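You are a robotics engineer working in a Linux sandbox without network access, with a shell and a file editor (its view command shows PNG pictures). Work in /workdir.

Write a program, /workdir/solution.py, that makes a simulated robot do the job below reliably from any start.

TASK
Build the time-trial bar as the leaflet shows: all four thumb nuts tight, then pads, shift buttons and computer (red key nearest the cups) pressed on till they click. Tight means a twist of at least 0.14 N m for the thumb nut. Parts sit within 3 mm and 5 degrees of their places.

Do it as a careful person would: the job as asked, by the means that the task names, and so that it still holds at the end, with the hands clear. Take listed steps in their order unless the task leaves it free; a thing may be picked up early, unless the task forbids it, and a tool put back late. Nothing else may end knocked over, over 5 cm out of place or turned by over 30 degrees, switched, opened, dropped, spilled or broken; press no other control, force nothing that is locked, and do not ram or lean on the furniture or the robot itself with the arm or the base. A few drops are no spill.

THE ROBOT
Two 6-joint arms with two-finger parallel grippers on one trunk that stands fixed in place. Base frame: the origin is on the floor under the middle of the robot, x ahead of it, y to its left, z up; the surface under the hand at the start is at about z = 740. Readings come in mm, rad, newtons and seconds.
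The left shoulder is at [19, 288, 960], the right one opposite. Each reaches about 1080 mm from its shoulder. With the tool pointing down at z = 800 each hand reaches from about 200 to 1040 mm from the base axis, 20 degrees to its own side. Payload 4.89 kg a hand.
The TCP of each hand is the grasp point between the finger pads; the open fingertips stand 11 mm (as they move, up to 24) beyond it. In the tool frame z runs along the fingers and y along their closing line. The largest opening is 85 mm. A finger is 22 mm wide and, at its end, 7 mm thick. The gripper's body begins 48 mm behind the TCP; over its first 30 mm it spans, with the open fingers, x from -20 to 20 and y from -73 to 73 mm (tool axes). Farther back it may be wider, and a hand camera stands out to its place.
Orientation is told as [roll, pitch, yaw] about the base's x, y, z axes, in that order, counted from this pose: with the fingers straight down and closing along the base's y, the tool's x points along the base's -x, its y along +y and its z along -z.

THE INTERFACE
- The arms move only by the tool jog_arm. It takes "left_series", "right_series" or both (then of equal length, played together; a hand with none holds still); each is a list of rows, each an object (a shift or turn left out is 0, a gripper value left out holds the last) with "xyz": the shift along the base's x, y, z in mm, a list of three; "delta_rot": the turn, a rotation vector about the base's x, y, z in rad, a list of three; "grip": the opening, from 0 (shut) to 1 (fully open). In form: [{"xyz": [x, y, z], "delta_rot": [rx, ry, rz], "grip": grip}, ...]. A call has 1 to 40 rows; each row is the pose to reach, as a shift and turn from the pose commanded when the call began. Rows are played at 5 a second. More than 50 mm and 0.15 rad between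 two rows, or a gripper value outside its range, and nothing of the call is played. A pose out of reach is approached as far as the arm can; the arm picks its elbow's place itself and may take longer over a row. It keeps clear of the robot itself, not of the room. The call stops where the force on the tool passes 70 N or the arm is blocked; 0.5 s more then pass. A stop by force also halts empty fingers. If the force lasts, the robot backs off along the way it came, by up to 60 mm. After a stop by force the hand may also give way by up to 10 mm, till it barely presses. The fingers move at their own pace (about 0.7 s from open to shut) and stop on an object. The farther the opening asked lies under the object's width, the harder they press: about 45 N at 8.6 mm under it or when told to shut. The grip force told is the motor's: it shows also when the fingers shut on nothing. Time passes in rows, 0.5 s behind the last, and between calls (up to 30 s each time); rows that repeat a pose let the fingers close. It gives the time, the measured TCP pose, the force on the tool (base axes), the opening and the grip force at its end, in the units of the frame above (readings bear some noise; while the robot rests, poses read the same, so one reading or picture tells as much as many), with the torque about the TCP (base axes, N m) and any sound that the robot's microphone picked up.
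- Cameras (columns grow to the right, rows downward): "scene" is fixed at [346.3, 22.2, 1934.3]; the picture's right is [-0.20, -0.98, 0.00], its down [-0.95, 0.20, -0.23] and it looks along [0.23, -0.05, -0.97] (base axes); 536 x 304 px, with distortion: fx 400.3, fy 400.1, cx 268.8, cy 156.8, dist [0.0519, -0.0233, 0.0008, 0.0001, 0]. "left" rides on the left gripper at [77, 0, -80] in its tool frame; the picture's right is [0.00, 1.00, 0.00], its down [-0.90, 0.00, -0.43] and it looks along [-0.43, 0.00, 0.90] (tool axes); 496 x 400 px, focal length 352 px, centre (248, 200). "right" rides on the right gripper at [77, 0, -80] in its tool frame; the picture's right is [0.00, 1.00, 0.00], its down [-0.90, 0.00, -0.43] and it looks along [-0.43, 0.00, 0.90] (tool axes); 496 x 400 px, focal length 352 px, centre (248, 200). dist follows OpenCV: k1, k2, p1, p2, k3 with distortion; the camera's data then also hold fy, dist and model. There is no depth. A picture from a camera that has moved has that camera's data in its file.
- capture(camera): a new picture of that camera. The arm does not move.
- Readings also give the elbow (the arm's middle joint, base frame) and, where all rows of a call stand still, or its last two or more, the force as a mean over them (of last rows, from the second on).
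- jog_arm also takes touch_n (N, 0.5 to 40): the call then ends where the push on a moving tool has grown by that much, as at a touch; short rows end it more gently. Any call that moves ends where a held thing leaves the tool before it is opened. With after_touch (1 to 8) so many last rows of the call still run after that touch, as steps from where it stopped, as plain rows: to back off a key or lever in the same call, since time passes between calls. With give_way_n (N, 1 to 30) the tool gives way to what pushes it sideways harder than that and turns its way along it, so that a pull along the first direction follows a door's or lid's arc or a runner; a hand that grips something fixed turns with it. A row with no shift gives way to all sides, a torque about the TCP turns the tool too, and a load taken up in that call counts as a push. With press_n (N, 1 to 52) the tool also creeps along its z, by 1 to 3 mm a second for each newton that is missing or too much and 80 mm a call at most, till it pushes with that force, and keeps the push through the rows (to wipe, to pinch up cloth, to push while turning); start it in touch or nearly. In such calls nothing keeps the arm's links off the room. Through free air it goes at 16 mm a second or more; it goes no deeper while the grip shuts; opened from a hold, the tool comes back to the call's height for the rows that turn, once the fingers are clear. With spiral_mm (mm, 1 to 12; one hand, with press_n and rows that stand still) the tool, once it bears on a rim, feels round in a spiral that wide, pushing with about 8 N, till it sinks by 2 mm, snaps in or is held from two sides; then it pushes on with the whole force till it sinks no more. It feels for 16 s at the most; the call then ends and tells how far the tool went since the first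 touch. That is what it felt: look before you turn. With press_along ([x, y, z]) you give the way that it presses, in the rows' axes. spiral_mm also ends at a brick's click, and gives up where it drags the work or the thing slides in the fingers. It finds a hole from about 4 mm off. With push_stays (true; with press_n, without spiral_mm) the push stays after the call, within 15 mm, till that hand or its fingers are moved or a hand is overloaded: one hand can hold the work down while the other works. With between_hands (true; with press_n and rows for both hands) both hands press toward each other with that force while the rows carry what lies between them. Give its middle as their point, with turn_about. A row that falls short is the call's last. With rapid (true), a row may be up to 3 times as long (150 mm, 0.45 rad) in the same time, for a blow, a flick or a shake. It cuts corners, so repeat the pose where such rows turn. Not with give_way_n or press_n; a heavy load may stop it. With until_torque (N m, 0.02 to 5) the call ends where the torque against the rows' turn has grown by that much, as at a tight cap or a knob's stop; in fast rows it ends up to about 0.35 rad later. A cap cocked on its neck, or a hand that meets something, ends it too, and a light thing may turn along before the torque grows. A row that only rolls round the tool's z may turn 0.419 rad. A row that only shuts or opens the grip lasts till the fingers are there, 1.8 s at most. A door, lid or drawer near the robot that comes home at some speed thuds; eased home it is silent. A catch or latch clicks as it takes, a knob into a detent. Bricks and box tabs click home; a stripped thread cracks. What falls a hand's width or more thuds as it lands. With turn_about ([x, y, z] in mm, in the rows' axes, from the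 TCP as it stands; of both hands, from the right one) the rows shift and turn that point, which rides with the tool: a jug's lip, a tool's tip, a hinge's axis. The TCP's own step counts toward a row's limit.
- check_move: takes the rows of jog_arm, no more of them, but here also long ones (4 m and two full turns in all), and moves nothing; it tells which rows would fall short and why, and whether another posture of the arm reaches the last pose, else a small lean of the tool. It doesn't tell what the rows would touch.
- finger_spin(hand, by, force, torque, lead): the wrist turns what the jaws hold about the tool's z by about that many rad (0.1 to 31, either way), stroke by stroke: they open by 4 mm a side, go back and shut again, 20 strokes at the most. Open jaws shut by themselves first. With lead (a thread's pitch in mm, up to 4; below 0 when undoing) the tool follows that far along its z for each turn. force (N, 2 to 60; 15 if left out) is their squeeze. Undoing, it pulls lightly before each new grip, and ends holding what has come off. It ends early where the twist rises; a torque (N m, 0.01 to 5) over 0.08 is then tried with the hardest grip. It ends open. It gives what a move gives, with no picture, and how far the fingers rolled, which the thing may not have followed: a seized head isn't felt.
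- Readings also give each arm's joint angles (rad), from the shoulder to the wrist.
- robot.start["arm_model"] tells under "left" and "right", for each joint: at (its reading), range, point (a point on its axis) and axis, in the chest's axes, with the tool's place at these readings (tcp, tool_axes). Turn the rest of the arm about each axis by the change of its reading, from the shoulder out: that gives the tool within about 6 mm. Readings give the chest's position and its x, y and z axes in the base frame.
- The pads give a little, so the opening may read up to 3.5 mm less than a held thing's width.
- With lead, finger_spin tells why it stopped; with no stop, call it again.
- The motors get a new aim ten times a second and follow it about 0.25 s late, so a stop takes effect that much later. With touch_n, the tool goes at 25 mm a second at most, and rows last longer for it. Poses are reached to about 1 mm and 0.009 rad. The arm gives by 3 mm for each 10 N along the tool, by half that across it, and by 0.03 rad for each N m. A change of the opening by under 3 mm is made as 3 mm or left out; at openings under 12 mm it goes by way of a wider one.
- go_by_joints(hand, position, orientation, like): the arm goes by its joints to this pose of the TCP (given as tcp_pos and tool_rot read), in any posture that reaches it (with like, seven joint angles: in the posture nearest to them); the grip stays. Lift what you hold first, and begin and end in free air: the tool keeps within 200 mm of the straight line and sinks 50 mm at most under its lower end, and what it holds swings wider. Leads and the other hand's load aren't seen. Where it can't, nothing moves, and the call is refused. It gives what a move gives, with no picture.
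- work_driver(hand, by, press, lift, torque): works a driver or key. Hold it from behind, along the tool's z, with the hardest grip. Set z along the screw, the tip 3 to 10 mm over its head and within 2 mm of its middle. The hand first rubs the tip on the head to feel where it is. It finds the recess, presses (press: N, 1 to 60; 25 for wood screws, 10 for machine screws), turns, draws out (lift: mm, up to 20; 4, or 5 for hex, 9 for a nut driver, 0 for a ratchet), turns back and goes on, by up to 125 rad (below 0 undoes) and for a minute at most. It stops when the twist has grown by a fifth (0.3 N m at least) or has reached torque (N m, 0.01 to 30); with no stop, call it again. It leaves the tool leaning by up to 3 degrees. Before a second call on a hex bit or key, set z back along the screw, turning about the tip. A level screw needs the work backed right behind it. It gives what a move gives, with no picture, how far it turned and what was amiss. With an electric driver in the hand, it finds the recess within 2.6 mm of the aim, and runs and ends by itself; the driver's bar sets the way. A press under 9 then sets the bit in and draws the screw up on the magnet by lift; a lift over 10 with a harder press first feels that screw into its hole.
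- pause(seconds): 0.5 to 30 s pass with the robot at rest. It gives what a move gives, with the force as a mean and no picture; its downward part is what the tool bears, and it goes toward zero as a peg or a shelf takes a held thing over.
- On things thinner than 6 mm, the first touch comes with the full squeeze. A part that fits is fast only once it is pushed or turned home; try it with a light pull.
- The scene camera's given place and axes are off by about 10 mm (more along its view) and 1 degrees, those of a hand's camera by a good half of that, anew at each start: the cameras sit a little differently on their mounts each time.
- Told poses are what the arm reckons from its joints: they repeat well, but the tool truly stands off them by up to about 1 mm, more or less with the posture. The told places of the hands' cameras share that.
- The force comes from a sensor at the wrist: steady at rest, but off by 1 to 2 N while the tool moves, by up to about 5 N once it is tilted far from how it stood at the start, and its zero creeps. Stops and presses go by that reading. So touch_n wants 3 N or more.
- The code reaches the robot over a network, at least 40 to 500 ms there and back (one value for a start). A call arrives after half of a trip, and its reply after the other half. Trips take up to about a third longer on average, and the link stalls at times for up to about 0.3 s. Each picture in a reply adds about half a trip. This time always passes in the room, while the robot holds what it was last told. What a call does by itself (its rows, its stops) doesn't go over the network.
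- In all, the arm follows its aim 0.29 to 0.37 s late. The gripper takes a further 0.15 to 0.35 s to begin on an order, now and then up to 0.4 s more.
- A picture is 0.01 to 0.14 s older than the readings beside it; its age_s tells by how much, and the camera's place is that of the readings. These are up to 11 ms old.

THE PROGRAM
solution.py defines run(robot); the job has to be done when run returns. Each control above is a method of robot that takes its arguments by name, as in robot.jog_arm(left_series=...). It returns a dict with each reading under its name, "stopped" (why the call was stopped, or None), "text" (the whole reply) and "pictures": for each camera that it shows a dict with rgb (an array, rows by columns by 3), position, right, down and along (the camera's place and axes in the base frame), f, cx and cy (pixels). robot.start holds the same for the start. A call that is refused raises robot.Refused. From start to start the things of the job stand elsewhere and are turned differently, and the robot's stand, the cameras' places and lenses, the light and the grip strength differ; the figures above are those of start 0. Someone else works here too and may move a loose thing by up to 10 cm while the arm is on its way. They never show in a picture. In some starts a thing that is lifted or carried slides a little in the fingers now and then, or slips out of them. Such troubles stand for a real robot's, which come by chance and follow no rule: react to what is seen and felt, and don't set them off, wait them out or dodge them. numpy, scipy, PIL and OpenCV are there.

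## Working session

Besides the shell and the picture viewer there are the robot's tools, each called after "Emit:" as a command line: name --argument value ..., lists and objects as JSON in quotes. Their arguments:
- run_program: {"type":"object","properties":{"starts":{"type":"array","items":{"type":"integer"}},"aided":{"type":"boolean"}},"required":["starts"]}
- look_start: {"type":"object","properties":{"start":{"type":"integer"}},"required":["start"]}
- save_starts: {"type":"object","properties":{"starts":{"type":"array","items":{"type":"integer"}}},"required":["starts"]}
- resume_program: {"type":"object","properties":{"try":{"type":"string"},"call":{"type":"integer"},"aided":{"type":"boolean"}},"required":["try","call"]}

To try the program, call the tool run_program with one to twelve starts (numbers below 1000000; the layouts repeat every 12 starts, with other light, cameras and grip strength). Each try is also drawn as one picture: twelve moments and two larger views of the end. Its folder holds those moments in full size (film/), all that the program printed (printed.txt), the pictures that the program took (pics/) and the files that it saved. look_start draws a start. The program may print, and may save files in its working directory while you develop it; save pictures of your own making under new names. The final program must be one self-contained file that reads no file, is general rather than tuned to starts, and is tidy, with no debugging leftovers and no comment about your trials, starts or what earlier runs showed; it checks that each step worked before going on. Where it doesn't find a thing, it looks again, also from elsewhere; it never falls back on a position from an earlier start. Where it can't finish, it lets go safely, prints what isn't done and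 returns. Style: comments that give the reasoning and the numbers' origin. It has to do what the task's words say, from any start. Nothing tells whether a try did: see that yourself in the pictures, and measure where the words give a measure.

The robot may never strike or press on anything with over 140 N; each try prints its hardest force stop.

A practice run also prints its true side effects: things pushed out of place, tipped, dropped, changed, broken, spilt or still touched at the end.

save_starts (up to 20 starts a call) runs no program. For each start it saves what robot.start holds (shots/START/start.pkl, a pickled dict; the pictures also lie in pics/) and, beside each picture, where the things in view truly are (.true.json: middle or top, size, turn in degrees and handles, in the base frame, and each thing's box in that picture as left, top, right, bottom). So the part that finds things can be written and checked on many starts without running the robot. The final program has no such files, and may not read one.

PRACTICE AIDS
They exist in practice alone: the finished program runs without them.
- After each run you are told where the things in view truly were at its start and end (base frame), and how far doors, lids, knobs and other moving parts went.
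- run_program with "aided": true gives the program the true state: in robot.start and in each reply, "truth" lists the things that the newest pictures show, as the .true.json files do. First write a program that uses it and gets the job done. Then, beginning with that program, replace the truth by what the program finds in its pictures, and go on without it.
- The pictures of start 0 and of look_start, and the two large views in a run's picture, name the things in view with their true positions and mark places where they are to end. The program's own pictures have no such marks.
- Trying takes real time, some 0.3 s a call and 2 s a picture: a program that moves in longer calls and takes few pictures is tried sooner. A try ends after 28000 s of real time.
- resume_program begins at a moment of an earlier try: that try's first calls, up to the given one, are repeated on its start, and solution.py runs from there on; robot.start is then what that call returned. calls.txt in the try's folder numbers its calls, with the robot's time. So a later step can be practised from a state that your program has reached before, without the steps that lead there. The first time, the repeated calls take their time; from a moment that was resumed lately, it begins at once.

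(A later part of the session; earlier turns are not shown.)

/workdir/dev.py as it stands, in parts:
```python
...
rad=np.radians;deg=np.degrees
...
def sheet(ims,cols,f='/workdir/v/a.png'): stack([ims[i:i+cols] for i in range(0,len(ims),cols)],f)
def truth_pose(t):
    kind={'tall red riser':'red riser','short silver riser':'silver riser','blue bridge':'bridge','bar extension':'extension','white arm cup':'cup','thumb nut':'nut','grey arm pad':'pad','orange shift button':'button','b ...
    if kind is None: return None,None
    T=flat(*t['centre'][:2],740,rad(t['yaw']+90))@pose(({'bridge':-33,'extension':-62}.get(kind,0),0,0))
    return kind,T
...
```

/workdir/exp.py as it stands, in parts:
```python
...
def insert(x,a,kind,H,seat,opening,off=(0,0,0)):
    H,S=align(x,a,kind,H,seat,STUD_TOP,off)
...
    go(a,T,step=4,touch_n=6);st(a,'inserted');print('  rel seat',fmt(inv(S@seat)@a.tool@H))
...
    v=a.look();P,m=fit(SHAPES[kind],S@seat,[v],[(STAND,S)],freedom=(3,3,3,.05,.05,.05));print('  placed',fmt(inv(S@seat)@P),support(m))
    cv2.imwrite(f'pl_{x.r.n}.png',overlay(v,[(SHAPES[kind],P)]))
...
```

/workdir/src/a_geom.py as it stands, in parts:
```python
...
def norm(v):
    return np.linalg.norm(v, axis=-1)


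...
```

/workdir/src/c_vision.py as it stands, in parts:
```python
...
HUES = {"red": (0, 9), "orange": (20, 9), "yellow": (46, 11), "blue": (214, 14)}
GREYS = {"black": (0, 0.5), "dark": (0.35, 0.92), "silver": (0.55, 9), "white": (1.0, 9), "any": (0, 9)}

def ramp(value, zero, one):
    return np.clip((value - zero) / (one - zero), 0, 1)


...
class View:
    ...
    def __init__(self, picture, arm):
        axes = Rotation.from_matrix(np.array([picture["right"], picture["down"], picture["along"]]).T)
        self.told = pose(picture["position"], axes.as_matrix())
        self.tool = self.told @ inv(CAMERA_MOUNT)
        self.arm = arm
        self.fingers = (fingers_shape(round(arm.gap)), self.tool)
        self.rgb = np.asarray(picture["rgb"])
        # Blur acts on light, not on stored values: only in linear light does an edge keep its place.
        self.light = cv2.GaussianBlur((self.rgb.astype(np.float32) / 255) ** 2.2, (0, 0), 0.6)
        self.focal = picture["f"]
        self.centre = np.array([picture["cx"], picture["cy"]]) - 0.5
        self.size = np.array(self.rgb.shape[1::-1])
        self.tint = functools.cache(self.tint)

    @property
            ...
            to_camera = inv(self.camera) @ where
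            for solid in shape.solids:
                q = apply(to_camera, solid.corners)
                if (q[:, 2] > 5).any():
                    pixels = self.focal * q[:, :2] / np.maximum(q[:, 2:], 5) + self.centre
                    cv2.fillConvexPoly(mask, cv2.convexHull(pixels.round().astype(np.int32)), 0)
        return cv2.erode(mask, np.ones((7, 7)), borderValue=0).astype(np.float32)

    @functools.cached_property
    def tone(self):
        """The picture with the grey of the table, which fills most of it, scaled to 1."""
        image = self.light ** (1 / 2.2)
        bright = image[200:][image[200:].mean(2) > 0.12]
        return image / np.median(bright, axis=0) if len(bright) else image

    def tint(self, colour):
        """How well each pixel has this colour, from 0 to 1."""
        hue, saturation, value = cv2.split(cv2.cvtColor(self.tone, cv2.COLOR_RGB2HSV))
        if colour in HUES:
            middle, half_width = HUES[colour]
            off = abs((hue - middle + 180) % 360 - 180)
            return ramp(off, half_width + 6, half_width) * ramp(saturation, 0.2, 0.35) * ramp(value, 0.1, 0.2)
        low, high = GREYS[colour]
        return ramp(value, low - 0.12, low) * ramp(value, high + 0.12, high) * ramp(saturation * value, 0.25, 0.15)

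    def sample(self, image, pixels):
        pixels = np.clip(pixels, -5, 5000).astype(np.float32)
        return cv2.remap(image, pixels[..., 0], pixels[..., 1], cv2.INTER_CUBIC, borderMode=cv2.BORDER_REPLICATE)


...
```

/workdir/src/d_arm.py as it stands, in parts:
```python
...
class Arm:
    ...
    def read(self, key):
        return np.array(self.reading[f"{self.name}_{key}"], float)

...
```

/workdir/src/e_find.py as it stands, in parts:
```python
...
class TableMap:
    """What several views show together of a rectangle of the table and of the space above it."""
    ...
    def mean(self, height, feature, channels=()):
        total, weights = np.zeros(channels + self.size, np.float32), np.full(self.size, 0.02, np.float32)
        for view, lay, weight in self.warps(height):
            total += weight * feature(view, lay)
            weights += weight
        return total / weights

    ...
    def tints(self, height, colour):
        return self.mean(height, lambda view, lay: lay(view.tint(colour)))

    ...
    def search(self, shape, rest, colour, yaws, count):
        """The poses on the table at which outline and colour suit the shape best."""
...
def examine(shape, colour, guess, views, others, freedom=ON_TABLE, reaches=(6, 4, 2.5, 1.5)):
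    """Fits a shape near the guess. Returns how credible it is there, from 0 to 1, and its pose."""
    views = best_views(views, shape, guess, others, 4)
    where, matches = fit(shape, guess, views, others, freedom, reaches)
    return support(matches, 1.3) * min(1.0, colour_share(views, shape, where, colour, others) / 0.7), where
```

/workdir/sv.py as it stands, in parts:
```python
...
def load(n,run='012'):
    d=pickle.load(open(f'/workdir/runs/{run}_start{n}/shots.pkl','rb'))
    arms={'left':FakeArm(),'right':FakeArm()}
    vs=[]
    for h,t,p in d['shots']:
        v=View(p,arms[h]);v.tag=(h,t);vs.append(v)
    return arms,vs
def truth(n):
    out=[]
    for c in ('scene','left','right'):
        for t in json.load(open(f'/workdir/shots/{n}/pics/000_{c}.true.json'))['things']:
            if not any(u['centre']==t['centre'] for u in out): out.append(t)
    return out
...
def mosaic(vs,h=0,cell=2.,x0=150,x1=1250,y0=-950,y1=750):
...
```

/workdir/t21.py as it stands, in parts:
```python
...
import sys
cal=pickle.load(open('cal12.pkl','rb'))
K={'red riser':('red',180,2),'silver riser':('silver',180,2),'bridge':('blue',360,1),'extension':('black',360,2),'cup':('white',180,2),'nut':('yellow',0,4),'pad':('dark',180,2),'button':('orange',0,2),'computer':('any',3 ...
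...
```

```bash
cd /workdir; cat exp.py; cat mont.py
```

```text
from dev import *
import json
class Rec:
    def __init__(s,r): s.r=r;s.start=r.start;s.n=0;s.Refused=r.Refused
    def __getattr__(s,k):
        def f(**kw):
            s.n+=1;return getattr(s.r,k)(**kw)
        return f
def extra(a):
    std=('tcp_pos','tool_rot','force','ft_torque','finger_gap','grip_force','joint angles','elbow')
    return {k[:40]:str(v)[:150 if 'stopped in' not in k else 30] for k,v in a.reading.items() if v is not None and k not in('text','pictures','truth','chest position','chest axes') and not any(k.endswith(s) for s in std) and 'joints allow' not in k and k!='stopped'}
def st(a,msg): print(f"[{a.robot.n}] {msg}: z {a.tool[:3,3]} F {a.read('force')} M {a.read('ft_torque')} gap {a.gap} gf {a.read('grip_force')}",extra(a))
def go(a,*w,gap=None,step=ROW_MM,**kw):
    r=a.play(a.rows_through(w,step),gap,**kw)
    if r and not kw: print('STOP',r)
    return r
def exact(a,T,gap=None):
    for k in range(4):
        go(a,shifted(T,(2.5,2.5,2.5))@pose(turn=(.02,.02,.02)),T,gap=gap)
        e=inv(T)@a.tool;print('    exact',fmt(e))
        if norm(e[:2,3])<.3 and norm(turn_between(T,a.tool))<.006: break
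def transit(a,T,gap=None,z=1000):
    A=a.tool;A=shifted(A,(0,0,max(0,z-A[2,3])));B=shifted(T,(0,0,max(0,z-T[2,3])))
    q0=a.solve(A,a.joints);q1=a.solve(B)
    assert q0 is not None and q1 is not None,(q0,q1)
    d=q1[5]-q0[5];w=[A]
    turn=turn_between(A,B)[2]
    if abs(d)>2: 
        m=a.forward((q0+q1)/2)[0];w.append(pose((A[:3,3]+B[:3,3])/2,m[:3,:3]))
    go(a,*w,B,shifted(T,(0,0,3.5))@pose(turn=(0,0,.03)),T,gap=gap)
def grip(a,gap): a.play([a.aim],gap)
class X: pass
def setup(robot,state=None):
    r=Rec(robot);x=X();x.r=r;x.views=[]
    if state:
        s=pickle.load(open(state,'rb'));r.start=dict(robot.start);r.start['arm_model']=s['model']
    x.L=Arm(r,'left');x.R=Arm(r,'right');x.placed=[];x.stand={}
    if state:
        x.placed=s['placed'];x.stand=s['stand']
        for a in (x.L,x.R): a.camera_error=s['err'][a.name]
    return x
def save(x,name):
    pickle.dump(dict(model=x.r.start['arm_model'],placed=x.placed,stand=x.stand,err={a.name:a.camera_error for a in (x.L,x.R)}),open(name+'.pkl','wb'));print('SAVED',name,x.r.n)
def park(a): transit(a,toolat(480,a.side*430,1050))
def calib(x,a,S):
    vs=[]
    for p,yaw in (((-60,0,320),0),((60,0,220),0),((60,0,220),90),((60,0,220),-90)):
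        transit(a,toolat(*apply(S,p),rad(yaw)),z=0);vs.append(a.look())
    S,m=fit(STAND,S,vs,freedom=(30,30,1,.002,.002,.3),reaches=(20,14,10,6,4,3,2,1.5,1.5),calibrate=True)
    print('calib',a.name,fmt(S),fmt(a.camera_error),support(m));x.stand[a.name]=S
def grasp(kind,x0=0,y0=0,tipz=1.5,width=28,yaw=0,roll=0):
    return pose((x0,y0,tipz),Rotation.from_euler('xz',(roll,yaw)).as_matrix()@DOWN)@pose((0,0,-tip_reach(width)))
def others(x,S): return [(SHAPES[k],S@T) for k,T in x.placed]
def pick(x,a,kind,T,G,opening,squeeze=0):
    transit(a,shifted(T@G,(0,0,70)),gap=FULL_GAP)
    v=a.look();T,m=fit(SHAPES[kind],T,[v],[(STAND,x.stand[a.name])],reaches=(12,8,4,2,1.5));print(kind,'at',fmt(T),support(m))
    go(a,shifted(T@G,(0,0,30))@pose(turn=(0,0,.03)),shifted(T@G,(0,0,25)),gap=opening);go(a,T@G,step=10,touch_n=6);st(a,'down')
    grip(a,squeeze);st(a,'gripped')
    H=inv(a.tool)@T
    go(a,shifted(a.tool,(0,0,40)),step=20);st(a,'lifted')
    return H
def align(x,a,kind,H,seat,z,off=(0,0,0),free=ANYHOW):
    S=x.stand[a.name];above=lambda S,dz:shifted(S@pose((seat[0,3],seat[1,3],z+dz),seat[:3,:3]),(0,0,0))
    transit(a,above(S,10)@inv(H))
    for k in range(2):
        v=a.look();x.views.append(v)
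        P,m=fit(SHAPES[kind],v.tool@H,[v],freedom=free,reaches=(10,6,3,2,1.5));H2=inv(v.tool)@P
        S2,m2=fit(STAND,S,[v],[(SHAPES[kind],P)]+others(x,S),freedom=(2,2,.5,.002,.002,.005),reaches=(4,2,1.5))
        print('  held moved',fmt(inv(H)@H2),round(support(m),2),'stand moved',fmt(inv(S)@S2@pose(seat[:3,3]*[1,1,0]+[0,0,z])),round(support(m2),2),'rel',fmt(inv(above(S2,0))@P))
        cv2.imwrite(f'al_{x.r.n}.png',overlay(v,[(SHAPES[kind],P),(STAND,S2)]))
        H=H2;T=shifted(above(S2,3),off)@inv(H)
        if k==0: exact(a,T)
    return H,S2
def insert(x,a,kind,H,seat,opening,off=(0,0,0)):
    H,S=align(x,a,kind,H,seat,STUD_TOP,off)
    T=shifted(a.aim,(0,0,(S@seat)[2,3]-(a.tool@H)[2,3]-2))
    go(a,T,step=4,touch_n=6);st(a,'inserted');print('  rel seat',fmt(inv(S@seat)@a.tool@H))
    grip(a,opening);st(a,'open');go(a,shifted(a.aim,(0,0,90)));x.placed.append((kind,seat))
    v=a.look();P,m=fit(SHAPES[kind],S@seat,[v],[(STAND,S)],freedom=(3,3,3,.05,.05,.05));print('  placed',fmt(inv(S@seat)@P),support(m))
    cv2.imwrite(f'pl_{x.r.n}.png',overlay(v,[(SHAPES[kind],P)]))
TR=[truth_pose(t) for t in json.load(open('/workdir/shots/1/pics/000_scene.true.json'))['things']]
def upright(T): return T if abs(yaw_of(T))<=np.pi/2+.01 else T@flat(0,0,0,np.pi)
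import sys,cv2,numpy as np
# usage: mont.py out cols scale [r] files...
out,cols,sc=sys.argv[1],int(sys.argv[2]),float(sys.argv[3]); fs=sys.argv[4:]
rot=fs[0]=='r'
if rot: fs=fs[1:]
ims=[]
for f in fs:
    im=cv2.imread(f)
    if rot: im=im[::-1,::-1]
    im=cv2.resize(im,None,fx=sc,fy=sc,interpolation=cv2.INTER_CUBIC if sc>1 else cv2.INTER_AREA)
    cv2.putText(im,f.split('/')[-1][:-4],(4,14),0,.5,(0,255,255),1)
    ims.append(im)
H=max(i.shape[0] for i in ims);W=max(i.shape[1] for i in ims)
ims=[cv2.copyMakeBorder(i,0,H-i.shape[0],0,W-i.shape[1],0) for i in ims]
while len(ims)%cols: ims.append(np.zeros_like(ims[0]))
cv2.imwrite(out,np.vstack([np.hstack(ims[i:i+cols]) for i in range(0,len(ims),cols)]))
```

View /workdir/start0/pics/000_scene.png

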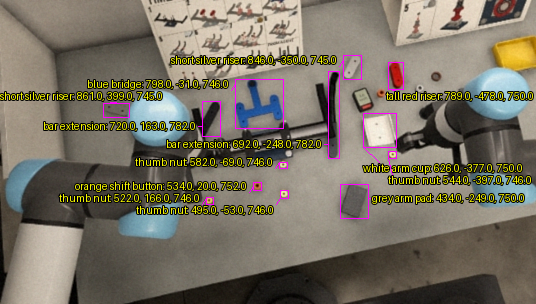

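```bash
cd /workdir; cat > t22.py <<'E'
from sv import *
cal=pickle.load(open('cal12.pkl','rb'))
ims=[]
for n in range(12):
    arms,vs=load(n)
    for k in arms: arms[k].camera_error=cal[n][k][1]
    im=mosaic(vs,h=8,cell=2.2,x0=200,x1=1200,y0=-800,y1=700)
    cv2.putText(im,str(n),(5,25),0,1,(0,255,255),2)
    ims.append(im)
sheet(ims[:6],2,'v/a.png');sheet(ims[6:],2,'v/b.png')
E
python t22.py; python - <<'E'
import sys
sys.path.insert(0,'/workdir')
from sv import *
for n in range(12):
    T=truth(n); print(n,len(T),[t['name'][:9] for t in T if truth_pose(t)[0] is None])
E
```

```text
0 16 []
1 16 []
2 16 []
3 16 []
4 16 []
5 16 []
6 16 []
7 16 []
8 16 []
9 16 []
10 16 []
11 16 []
```

View /workdir/v/a.png

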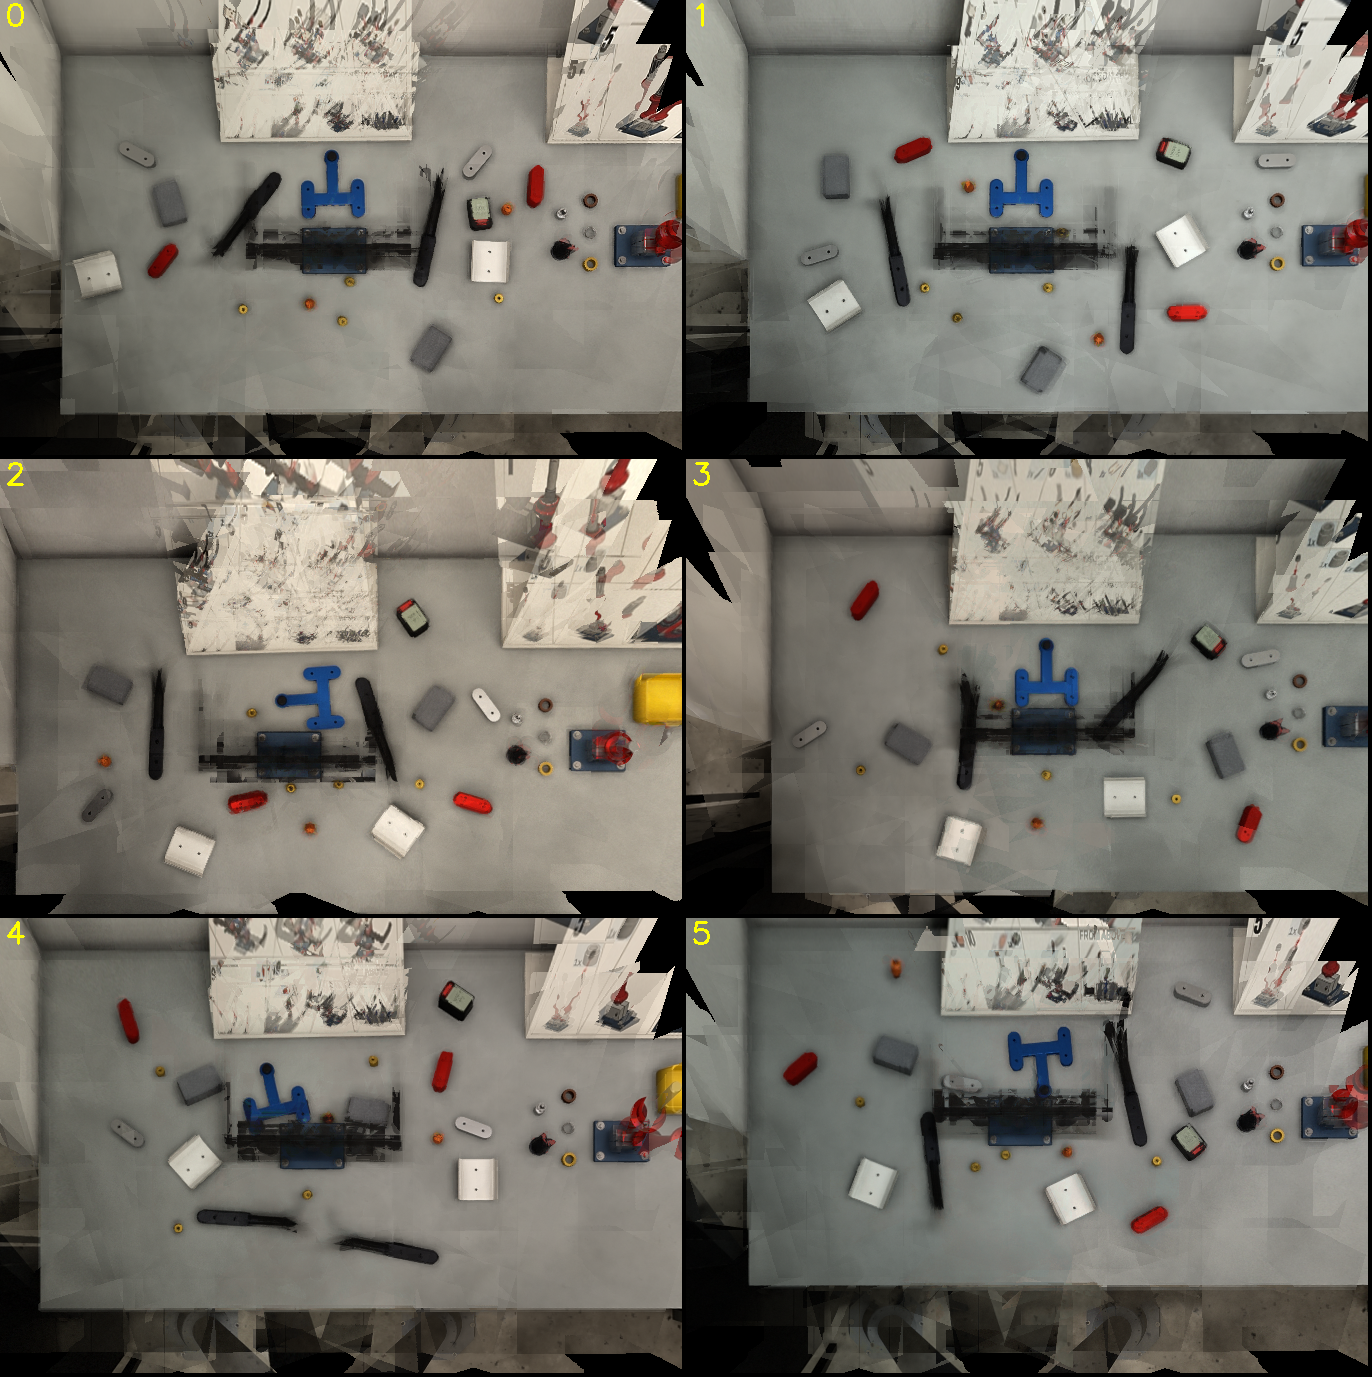

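View /workdir/v/b.png

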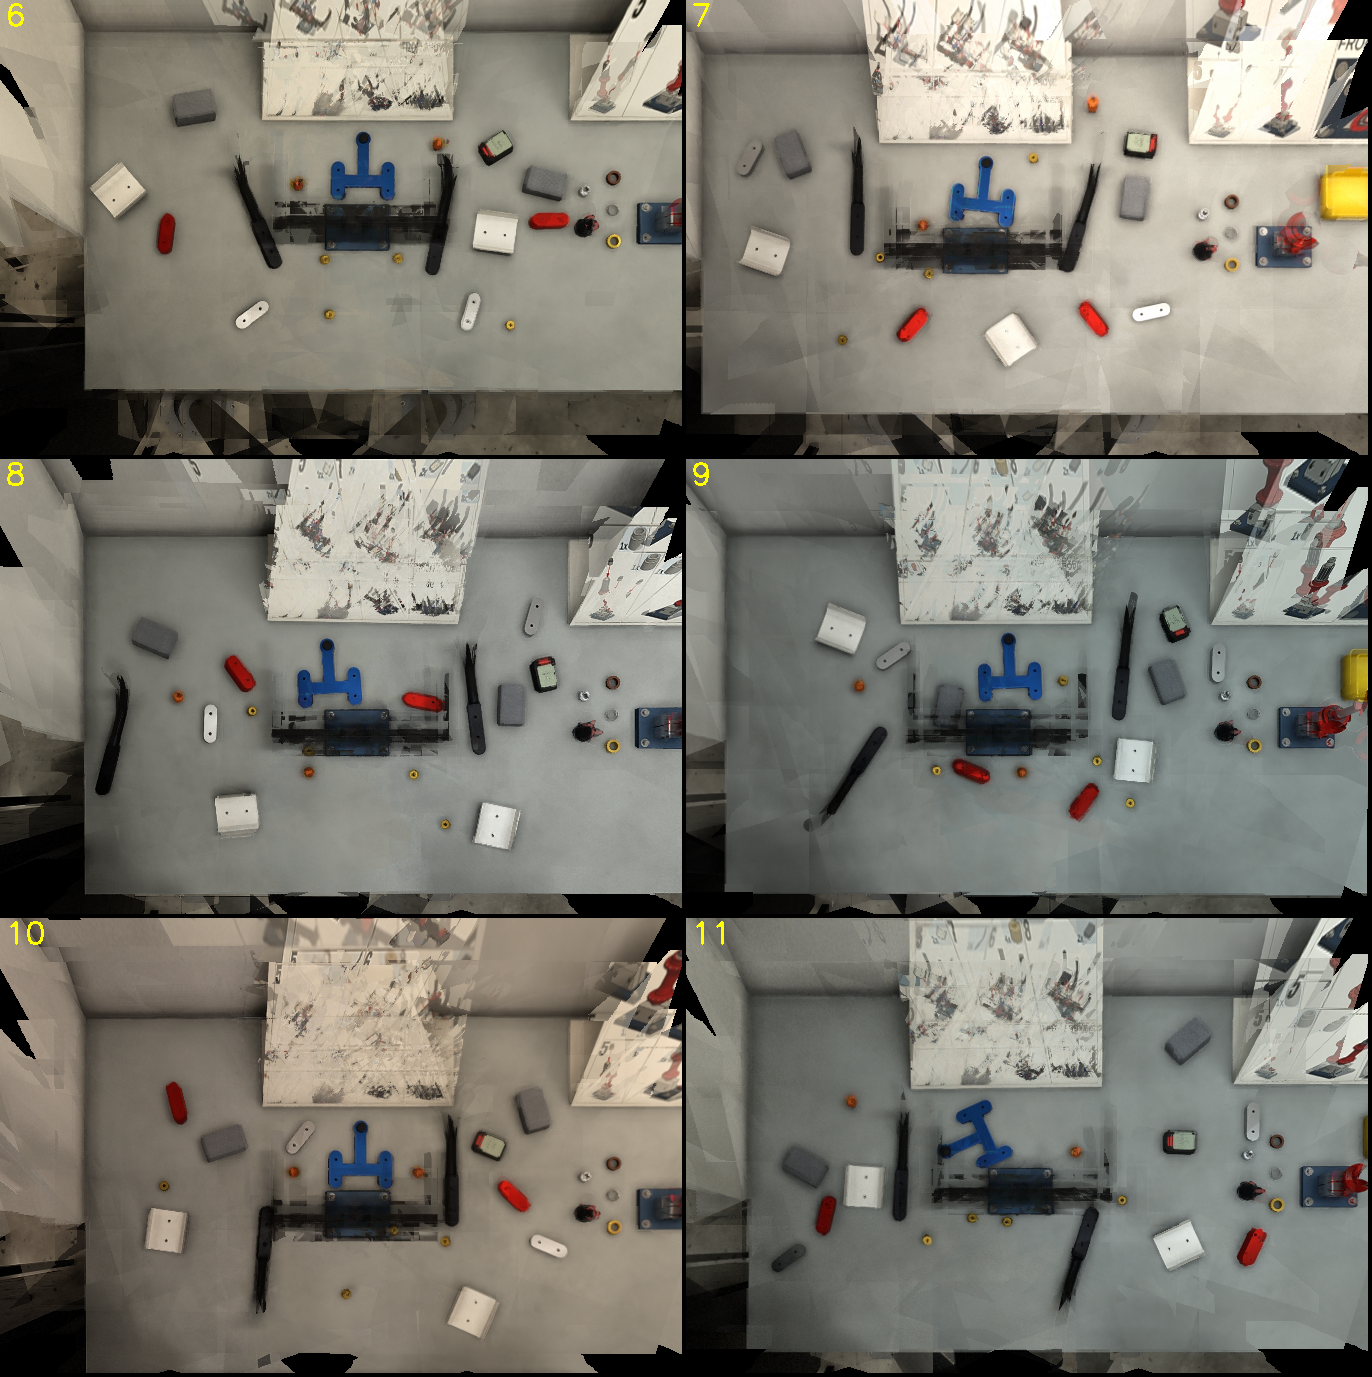

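```bash
cd /workdir; cat > t23.py <<'E'
from sv import *
import sys
cal=pickle.load(open('cal12.pkl','rb'))
K={'bridge':('blue',360,1),'extension':('black',360,2),'cup':('white',180,2),'red riser':('red',180,2),'computer':('any',360,1),'pad':('dark',180,2),'silver riser':('silver',180,2),'nut':('yellow',0,4),'button':('orange',0,2)}
for n in map(int,sys.argv[1:]):
    arms,vs=load(n);t0=time.time()
    vs=[v for v in vs if not (v.tag[0]=='left' and v.tag[1] in (0,3,4))]
    for k in arms: arms[k].camera_error=cal[n][k][1]
    S=cal[n]['left'][0];known=[(STAND,S)]
    M=TableMap(vs,known,(S[0,3]+150,-1100),(1250,700))
    c=M.search(LEAFLET,np.eye(4),'white',rad(np.arange(-9,10,1.5)),1)
    known.append((LEAFLET,examine(LEAFLET,'white',c[0][1],vs,known,reaches=(12,8,4,2))[1]))
    M=TableMap(vs,known,(200,-750),(1180,700))
    TR=[truth_pose(t) for t in truth(n)]
    print('==',n,round(time.time()-t0,1))
    for kind,(col,span,cnt) in K.items():
        sh=SHAPES[kind];r=norm(sh.corners[:,:2]).max()
        yaws=np.arange(0,rad(span),min(.13,5/r)) if span else [0]
        t0=time.time();c=M.search(sh,np.eye(4),col,yaws,cnt+3);t1=time.time();out=[]
        for s,T in c:
            q,T2=examine(sh,col,T,vs,known)
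            d=min([norm(T2[:2,3]-U[:2,3]) for k,U in TR if k==kind]+[999])
            out.append(f"{s:.2f}/{q:.2f}{'*' if d<4 else '~' if d<30 else ' '}")
        print(f'{kind:13}',cnt,len([1 for k,U in TR if k==kind]),*out,round(t1-t0,1),round(time.time()-t1,1))
E
python t23.py 0 1 2 3 4 5 > o1.txt & python t23.py 6 7 8 9 10 11 > o2.txt; wait; cat o1.txt o2.txt
```

```text
Still running in the background as job /tmp/bash_jobs.1000/58f20bab3df4 (pid 2852).
```

```bash
cd /workdir; ls /tmp/bash_jobs.1000/58f20bab3df4; cat /tmp/bash_jobs.1000/58f20bab3df4/rc; ps aux | grep t23; cat o1.txt o2.txt; free -m
```

```text
pid
rc
stderr
stdout
waiter
0
agent     3090  0.0  0.0   4320  2652 ?        S    12:57   0:00 grep t23
== 0 2.4
bridge        1 1 0.66/0.96* 0.29/0.27  0.20/0.33  0.17/0.20  2.0 0.3
extension     2 2 0.62/0.90* 0.60/0.85* 0.34/0.32  0.33/0.26  0.32/0.26  5.5 0.3
cup           2 2 0.68/1.00* 0.60/0.92* 0.32/0.17~ 0.29/0.38  0.28/0.21  0.8 0.3
red riser     2 2 0.79/0.94* 0.78/0.98* 0.17/0.27  0.12/0.55  0.12/0.27  0.4 0.1
computer      1 0 0.71/1.00  0.38/0.23  0.37/0.18  0.37/0.25  0.5 0.2
pad           2 2 0.58/0.95* 0.55/0.80* 0.32/0.25  0.32/0.32  0.29/0.20  0.4 0.2
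silver riser  2 2 0.58/0.84* 0.57/0.94* 0.42/0.45  0.39/0.39  0.39/0.54  0.3 0.2
nut           4 4 0.62/0.98* 0.49/0.99* 0.46/0.81* 0.45/0.99* 0.24/0.46  0.2 0.2
button        2 1 0.67/0.92  0.64/0.97* 0.16/0.38  0.2 0.1
== 1 2.5
bridge        1 1 0.66/0.93* 0.29/0.31  0.20/0.32  0.16/0.17  1.9 0.3
extension     2 2 0.67/0.91* 0.57/0.88* 0.36/0.27  0.33/0.28  0.32/0.28  5.1 0.2
cup           2 2 0.69/0.88* 0.67/0.94* 0.26/0.65  0.25/0.32  0.24/0.33  0.7 0.2
red riser     2 2 0.79/0.96* 0.74/1.00* 0.12/0.23  0.12/0.16  0.12/0.19  0.4 0.2
computer      1 0 0.66/1.00  0.40/0.27  0.39/0.18  0.38/0.10  0.5 0.1
pad           2 2 0.61/0.81* 0.54/0.93* 0.36/0.44  0.32/0.22  0.31/0.32  0.4 0.2
silver riser  2 2 0.58/0.95* 0.51/0.89* 0.40/0.36  0.40/0.39  0.40/0.39  754.6 0.2
nut           4 3 0.57/0.97  0.51/0.97* 0.51/1.00* 0.48/1.00* 0.21/0.30  0.2 0.2
button        2 2 0.70/0.98* 0.64/0.91* 0.18/0.37  0.2 0.1
== 2 3.7
bridge        1 1 0.64/0.92* 0.27/0.43  0.20/0.25  0.18/0.27  2.3 0.3
extension     2 2 0.68/0.82* 0.67/0.83* 0.33/0.24  0.30/0.26  0.30/0.27  4.9 0.3
cup           2 2 0.70/0.94* 0.56/0.90* 0.25/0.51  0.24/0.33  0.24/0.19  0.6 0.3
red riser     2 2 0.77/0.91* 0.73/0.99* 0.19/0.35  0.17/0.23  0.17/0.32  0.4 0.2
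computer      1 0 0.68/1.00  0.44/0.14  0.39/0.29  0.38/0.26  0.5 0.1
pad           2 2 0.59/0.83* 0.50/0.80* 0.34/0.16  0.30/0.28  0.29/0.42  0.3 0.1
silver riser  2 2 0.58/0.88* 0.45/0.89* 0.40/0.29  0.39/0.46  0.36/0.47  0.3 0.2
nut           4 4 0.59/0.97* 0.58/0.96* 0.57/0.97* 0.57/0.98* 0.29/0.46  0.26/0.39  0.26/0.53  0.1 0.2
button        2 1 0.63/0.96  0.60/0.93* 0.12/0.30  0.1 0.1
== 3 1.5
bridge        1 1 0.66/0.88* 0.28/0.25  0.18/0.19  0.17/0.33~ 1.9 0.3
extension     2 2 0.65/0.78* 0.59/0.67* 0.37/0.02  0.35/0.29  0.33/0.40  4.2 0.2
cup           2 2 0.65/0.99* 0.58/0.85* 0.28/0.15  0.27/0.14  0.25/0.20  0.6 0.2
red riser     2 2 0.74/0.99* 0.73/0.97* 0.08/0.08  0.08/0.10  0.07/0.09  0.4 0.2
computer      1 0 0.72/1.00  0.43/0.31  0.38/0.19  0.38/0.20  0.5 0.2
pad           2 2 0.66/0.86* 0.53/0.75* 0.42/0.46  0.42/0.37  0.36/0.34  0.4 0.2
silver riser  2 2 0.61/0.90* 0.49/0.73* 0.46/0.43  0.41/0.44  0.41/0.41  0.3 0.2
nut           4 4 0.69/0.93* 0.58/0.96* 0.57/0.97* 0.53/0.97* 0.31/0.59  0.1 0.2
button        2 1 0.59/0.68* 0.55/0.78  0.18/0.39  0.1 0.1
== 4 1.1
bridge        1 1 0.63/0.92* 0.32/0.32  0.21/0.16  0.16/0.37  1.7 0.3
extension     2 2 0.61/0.86* 0.60/0.87* 0.31/0.15  0.30/0.13  0.30/0.24  3.9 0.2
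cup           2 2 0.74/0.94* 0.73/0.98* 0.28/0.37  0.27/0.35  0.24/0.34  0.7 0.3
red riser     2 2 0.79/0.99* 0.71/0.97* 0.15/0.28  0.15/0.34  0.14/0.30  0.4 0.2
computer      1 0 0.64/1.00  0.49/0.20  0.42/0.36  0.41/0.21  0.5 0.1
pad           2 2 0.54/0.78* 0.49/0.79* 0.40/0.38  0.38/0.42  0.34/0.12  0.4 0.2
silver riser  2 2 0.62/0.94* 0.45/0.54* 0.42/0.38  0.40/0.45  0.39/0.46  0.3 0.2
nut           4 4 0.62/0.95* 0.55/0.99* 0.54/0.98* 0.52/1.00* 0.29/0.39  0.08/0.33  0.07/0.35  0.1 0.2
button        2 1 0.70/0.81* 0.56/0.85  0.20/0.43  0.1 0.1
== 5 1.1
bridge        1 1 0.63/0.96* 0.29/0.29  0.20/0.28~ 0.18/0.26  1.7 0.3
extension     2 2 0.70/0.82* 0.67/0.92* 0.34/0.34  0.33/0.18  0.32/0.25  4.1 0.3
cup           2 2 0.73/0.96* 0.67/0.98* 0.35/0.28  0.32/0.18  0.29/0.19  0.7 0.3
red riser     2 2 0.78/0.98* 0.73/1.00* 0.12/0.31  0.10/0.20  0.09/0.58  0.4 0.1
computer      1 0 0.73/1.00  0.42/0.44  0.42/0.31  0.41/0.09  0.5 0.1
pad           2 2 0.59/0.89* 0.55/0.77* 0.32/0.31  0.30/0.27  0.30/0.41  0.4 0.2
silver riser  2 2 0.50/0.76* 0.44/0.87* 0.43/0.43  0.38/0.55  0.37/0.14  0.3 0.2
nut           4 4 0.59/0.96* 0.58/0.98* 0.57/0.95* 0.56/0.98* 0.25/0.45  0.1 0.2
button        2 1 0.65/0.86  0.48/0.87* 0.20/0.46  0.2 0.1
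               total        used        free      shared  buff/cache   available
Mem:            3984         267        3814          13          53        3717
Swap:              0           0           0
```

```bash
cd /workdir; cat /tmp/bash_jobs.1000/58f20bab3df4/stderr | tail -5; /usr/bin/time -v python t23.py 6 2>&1 | egrep "Maximum res|^[a-z=]" ; python t23.py 7 8 9 10 11
```

```text
bash: line 145:  2856 Killed                     python t23.py 6 7 8 9 10 11 > o2.txt
== 7 1.8
bridge        1 1 0.62/0.98* 0.25/0.23  0.15/0.18  0.15/0.15  1.6 0.2
extension     2 2 0.74/0.88* 0.64/0.91* 0.38/0.27  0.37/0.30  0.37/0.28  4.1 0.2
cup           2 2 0.65/0.90* 0.59/0.75* 0.29/0.58  0.27/0.15  0.23/0.34  0.7 0.3
red riser     2 2 0.77/0.99* 0.73/0.97* 0.21/0.27  0.09/0.15  0.08/0.11  0.4 0.2
computer      1 0 0.70/1.00  0.41/0.26  0.41/0.20  0.40/0.08  0.6 0.1
pad           2 2 0.59/0.90* 0.54/0.89* 0.35/0.34  0.34/0.31  0.33/0.39  0.4 0.2
silver riser  2 2 0.56/0.94* 0.44/0.79* 0.39/0.42  0.37/0.24  0.37/0.18  0.4 0.2
nut           4 4 0.61/0.99* 0.61/0.97* 0.60/0.96* 0.34/0.72* 0.23/0.49  0.23/0.41  0.21/0.35  0.2 0.2
button        2 1 0.71/0.81* 0.68/0.94  0.14/0.35  0.2 0.1
== 8 2.4
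bridge        1 1 0.65/0.99* 0.29/0.26  0.19/0.25  0.18/0.30~ 1.8 0.3
extension     2 2 0.64/0.81* 0.63/0.88* 0.35/0.30  0.34/0.32  0.32/0.40  4.7 0.2
cup           2 2 0.62/0.95* 0.62/0.89* 0.29/0.17  0.25/0.39  0.24/0.29  0.7 0.2
red riser     2 2 0.79/0.98* 0.75/0.98* 0.06/0.08  0.06/0.11  0.4 0.2
computer      1 0 0.64/1.00  0.45/0.40  0.39/0.23  0.38/0.16  0.5 0.1
pad           2 2 0.59/0.95* 0.53/0.83* 0.43/0.31  0.42/0.46  0.39/0.24  0.4 0.2
silver riser  2 2 0.56/0.95* 0.53/0.95* 0.40/0.26  0.39/0.28  0.38/0.46  0.3 0.2
nut           4 4 0.61/0.97* 0.57/0.99* 0.53/0.99* 0.52/0.96* 0.20/0.46  0.2 0.2
button        2 1 0.63/0.96  0.61/0.87* 0.17/0.41  0.2 0.1
== 9 2.3
bridge        1 1 0.68/0.97* 0.29/0.26  0.22/0.36  0.20/0.22  1.9 0.3
extension     2 2 0.69/0.90* 0.66/0.87* 0.35/0.22  0.34/0.25  0.34/0.23  4.2 0.3
cup           2 2 0.72/0.98* 0.71/0.85* 0.27/0.13  0.27/0.27  0.26/0.25  0.6 0.2
red riser     2 2 0.81/1.00* 0.77/0.95* 0.24/0.40  0.24/0.44  0.21/0.40  0.4 0.2
computer      1 0 0.74/1.00  0.43/0.19  0.42/0.24  0.41/0.18  0.5 0.2
pad           2 2 0.60/0.82* 0.48/0.62* 0.45/0.24  0.38/0.34~ 0.34/0.46  0.3 0.2
silver riser  2 2 0.66/0.94* 0.65/0.81* 0.40/0.38  0.39/0.36  0.39/0.44  0.3 0.2
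nut           4 4 0.61/0.98* 0.60/0.97* 0.57/0.97* 0.57/0.98* 0.24/0.45  0.13/0.43  0.11/0.22  0.1 0.2
button        2 1 0.67/0.82* 0.63/0.97  0.15/0.40  0.1 0.1
== 10 1.7
bridge        1 1 0.67/0.84* 0.31/0.29  0.18/0.29~ 0.17/0.18  1.7 0.3
extension     2 2 0.71/0.82* 0.63/0.90* 0.38/0.25  0.37/0.24  0.36/0.23  3.9 0.3
cup           2 2 0.71/0.97* 0.70/0.99* 0.28/0.26  0.26/0.18  0.25/0.29  0.6 0.2
red riser     2 2 0.78/0.94* 0.77/0.98* 0.13/0.32  0.11/0.15  0.08/0.07  0.4 0.2
computer      1 0 0.69/1.00  0.66/0.69  0.46/0.16  0.38/0.26  0.5 0.2
pad           2 2 0.64/0.86* 0.59/0.87* 0.43/0.46  0.42/0.39  0.35/0.48  0.3 0.2
silver riser  2 2 0.66/0.80* 0.46/0.37  0.43/0.45* 0.40/0.43  0.39/0.42  0.3 0.2
nut           4 4 0.59/0.98* 0.58/0.95* 0.45/0.91* 0.37/0.96* 0.25/0.45  0.1 0.2
button        2 1 0.68/0.82* 0.66/0.90  0.20/0.37  0.1 0.1
== 11 1.5
bridge        1 1 0.64/0.92* 0.28/0.33  0.18/0.18  0.18/0.14  1.6 0.3
extension     2 2 0.68/0.82* 0.62/0.89* 0.36/0.27  0.34/0.27  0.30/0.23  3.7 0.3
cup           2 2 0.75/0.98* 0.67/0.92* 0.31/0.43  0.28/0.15  0.28/0.18  0.5 0.2
red riser     2 2 0.78/0.96* 0.74/0.93* 0.13/0.29  0.13/0.15  0.12/0.09  0.3 0.2
computer      1 0 0.67/1.00  0.63/0.68  0.44/0.08  0.41/0.12  0.4 0.1
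pad           2 2 0.58/0.87* 0.49/0.65* 0.35/0.31  0.35/0.31  0.35/0.54  0.3 0.2
silver riser  2 2 0.68/0.96* 0.46/0.36  0.40/0.41  0.39/0.47  0.38/0.43  0.2 0.2
nut           4 4 0.68/0.94* 0.65/0.98* 0.63/0.93* 0.60/0.99* 0.24/0.45  0.1 0.2
button        2 1 0.69/0.86  0.68/0.85* 0.17/0.35  0.1 0.1
```

```bash
cd /workdir; python - <<'E'
import re
s=open('src/c_vision.py').read()
s=s.replace('''        self.tint = functools.cache(self.tint)
''','''        self.tints = {}
''')
s=s.replace('''        """How well each pixel has this colour, from 0 to 1."""
        hue, saturation, value = cv2.split(cv2.cvtColor(self.tone, cv2.COLOR_RGB2HSV))
        if colour in HUES:
            middle, half_width = HUES[colour]
            off = abs((hue - middle + 180) % 360 - 180)
            return ramp(off, half_width + 6, half_width) * ramp(saturation, 0.2, 0.35) * ramp(value, 0.1, 0.2)
        low, high = GREYS[colour]
        return ramp(value, low - 0.12, low) * ramp(value, high + 0.12, high) * ramp(saturation * value, 0.25, 0.15)
''','''        """How well each pixel has this colour, from 0 to 1."""
        if colour not in self.tints:
            hue, saturation, value = cv2.split(cv2.cvtColor(self.tone, cv2.COLOR_RGB2HSV))
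            if colour in HUES:
                middle, half_width = HUES[colour]
                off = abs((hue - middle + 180) % 360 - 180)
                tint = ramp(off, half_width + 6, half_width) * ramp(saturation, 0.2, 0.35) * ramp(value, 0.1, 0.2)
            else:
                low, high = GREYS[colour]
                tint = ramp(value, low - 0.12, low) * ramp(value, high + 0.12, high) * ramp(saturation * value, 0.25, 0.15)
            self.tints[colour] = (255 * tint).astype(np.uint8)
        return self.tints[colour] / np.float32(255)
''')
s=s.replace('''"silver": (0.55, 9)''','''"silver": (0.3, 9)''')
s=s.replace('''    def sample(self, image, pixels):''','''    @functools.cached_property
    def bare(self):
        """A mask of the pixels that show bare table: wide smooth patches of its grey."""
        image = cv2.GaussianBlur(np.log(self.tone + 0.15), (0, 0), 1.0)
        slope = sum(cv2.Sobel(image, -1, *order, scale=1 / 8) ** 2 for order in ((0, 1), (1, 0))).mean(2) ** 0.5
        value = self.tone.mean(2)
        smooth = (slope < 0.025) & (value > 0.45) & (np.ptp(self.tone, axis=2) < 0.2)
        labels, count = ndimage.label(ndimage.binary_erosion(smooth, border_value=1))
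        index = np.arange(count + 1)
        wide = (np.bincount(labels.ravel()) > 500) & (abs(ndimage.mean(value, labels, index) - 0.92) < 0.27) & (index > 0)
        return ndimage.binary_dilation(wide[labels], iterations=2)

    def sample(self, image, pixels):''')
open('src/c_vision.py','w').write(s)
E
cat > t24.py <<'E'
from sv import *
ims=[]
for n,tags in ((6,[('right',3),('right',4),('right',8)]),(7,[('right',3),('right',5),('left',8)]),(11,[('right',0),('left',2),('left',5)])):
    arms,vs=load(n)
    for t in tags:
        v=[v for v in vs if v.tag==t][0]
        im=v.rgb[:,:,::-1].copy();im[v.bare,1]=np.minimum(255,im[v.bare,1].astype(int)+50);ims.append(im[::-1,::-1])
sheet(ims,3)
import pickle
s=pickle.load(open('shots/0/start.pkl','rb'));print(s['arm_model']['left'])
for n in range(12):
    s=pickle.load(open(f'shots/{n}/start.pkl','rb'));print(n,s['left_tcp_pos'],s['right_tcp_pos'],s['chest position'],s['left_tool_rot'])
E
python t24.py
```

```text
{'at': [0.29845, 0.13526, 0.0, 1.44461, 1.58022, 1.5694, 0.29967], 'range': [[-2.96706, 2.96706], [-1.65806, 1.95477], [0.0, 0.0], [0.03491, 2.86234], [-1.15192, 4.76475], [-2.96706, 2.96706], [-3.05433, 3.05433]], 'point': [[60.0, 420.0, 0.0], [19.4, 288.1, 0.0], [19.4, 288.1, 0.0], [112.7, 396.5, 421.1], [487.4, 281.2, 417.6], [450.0, 159.8, 417.6], [545.6, 130.3, 317.6]], 'axis': [[0.0, 0.0, -1.0], [0.294, 0.9558, 0.0], [0.0, 0.0, 0.0], [0.294, 0.9558, 0.0], [-0.294, -0.9558, 0.0], [0.9558, -0.294, 0.0004], [0.0, 0.0014, 1.0]], 'slides': [False, False, False, False, False, False, False], 'tcp': [545.6, 130.1, 175.6], 'tool_axes': [[-1.0, -0.0013, 0.0], [-0.0013, 1.0, -0.0014], [0.0, -0.0014, -1.0]]}
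0 [545.4, 130.1, 1135.4] [493.0, -343.2, 1101.9] [-0.1, 0.0, 959.9] [-0.002, 0.0, 0.002]
1 [612.3, 260.3, 1139.6] [590.9, -311.7, 1103.6] [0.1, 0.0, 959.9] [-0.002, 0.0, -0.002]
2 [661.3, 448.5, 1087.3] [547.4, -122.1, 1085.2] [0.0, 0.0, 960.0] [0.0, 0.0, -0.002]
3 [570.8, 199.1, 1082.0] [499.2, -256.1, 1093.8] [-0.1, -0.0, 960.1] [-0.002, -0.002, -0.002]
4 [511.2, 230.3, 1053.0] [574.0, -219.1, 1133.5] [0.0, 0.0, 960.0] [0.0, 0.0, -0.002]
5 [523.4, 201.1, 1149.9] [534.5, -167.5, 1124.9] [-0.1, 0.1, 960.0] [0.0, 0.0, 0.002]
6 [541.8, 144.5, 1123.5] [638.3, -354.3, 1123.4] [-0.1, 0.0, 960.1] [0.0, -0.002, 0.0]
7 [614.8, 320.3, 1061.7] [532.6, -174.8, 1047.1] [0.1, -0.2, 959.9] [0.0, -0.002, 0.0]
8 [640.0, 310.6, 1078.1] [534.0, -170.0, 1150.8] [-0.1, 0.1, 960.1] [0.0, 0.0, 0.002]
9 [584.7, 201.7, 1141.8] [531.4, -178.7, 1049.2] [0.1, -0.0, 959.9] [0.0, 0.0, -0.002]
10 [538.4, 156.2, 1085.1] [636.8, -404.4, 1053.4] [0.1, 0.1, 960.1] [0.0, 0.0, 0.0]
11 [500.9, 251.5, 1088.0] [587.2, -203.9, 1066.6] [-0.1, -0.1, 960.0] [0.0, 0.002, -0.002]
```

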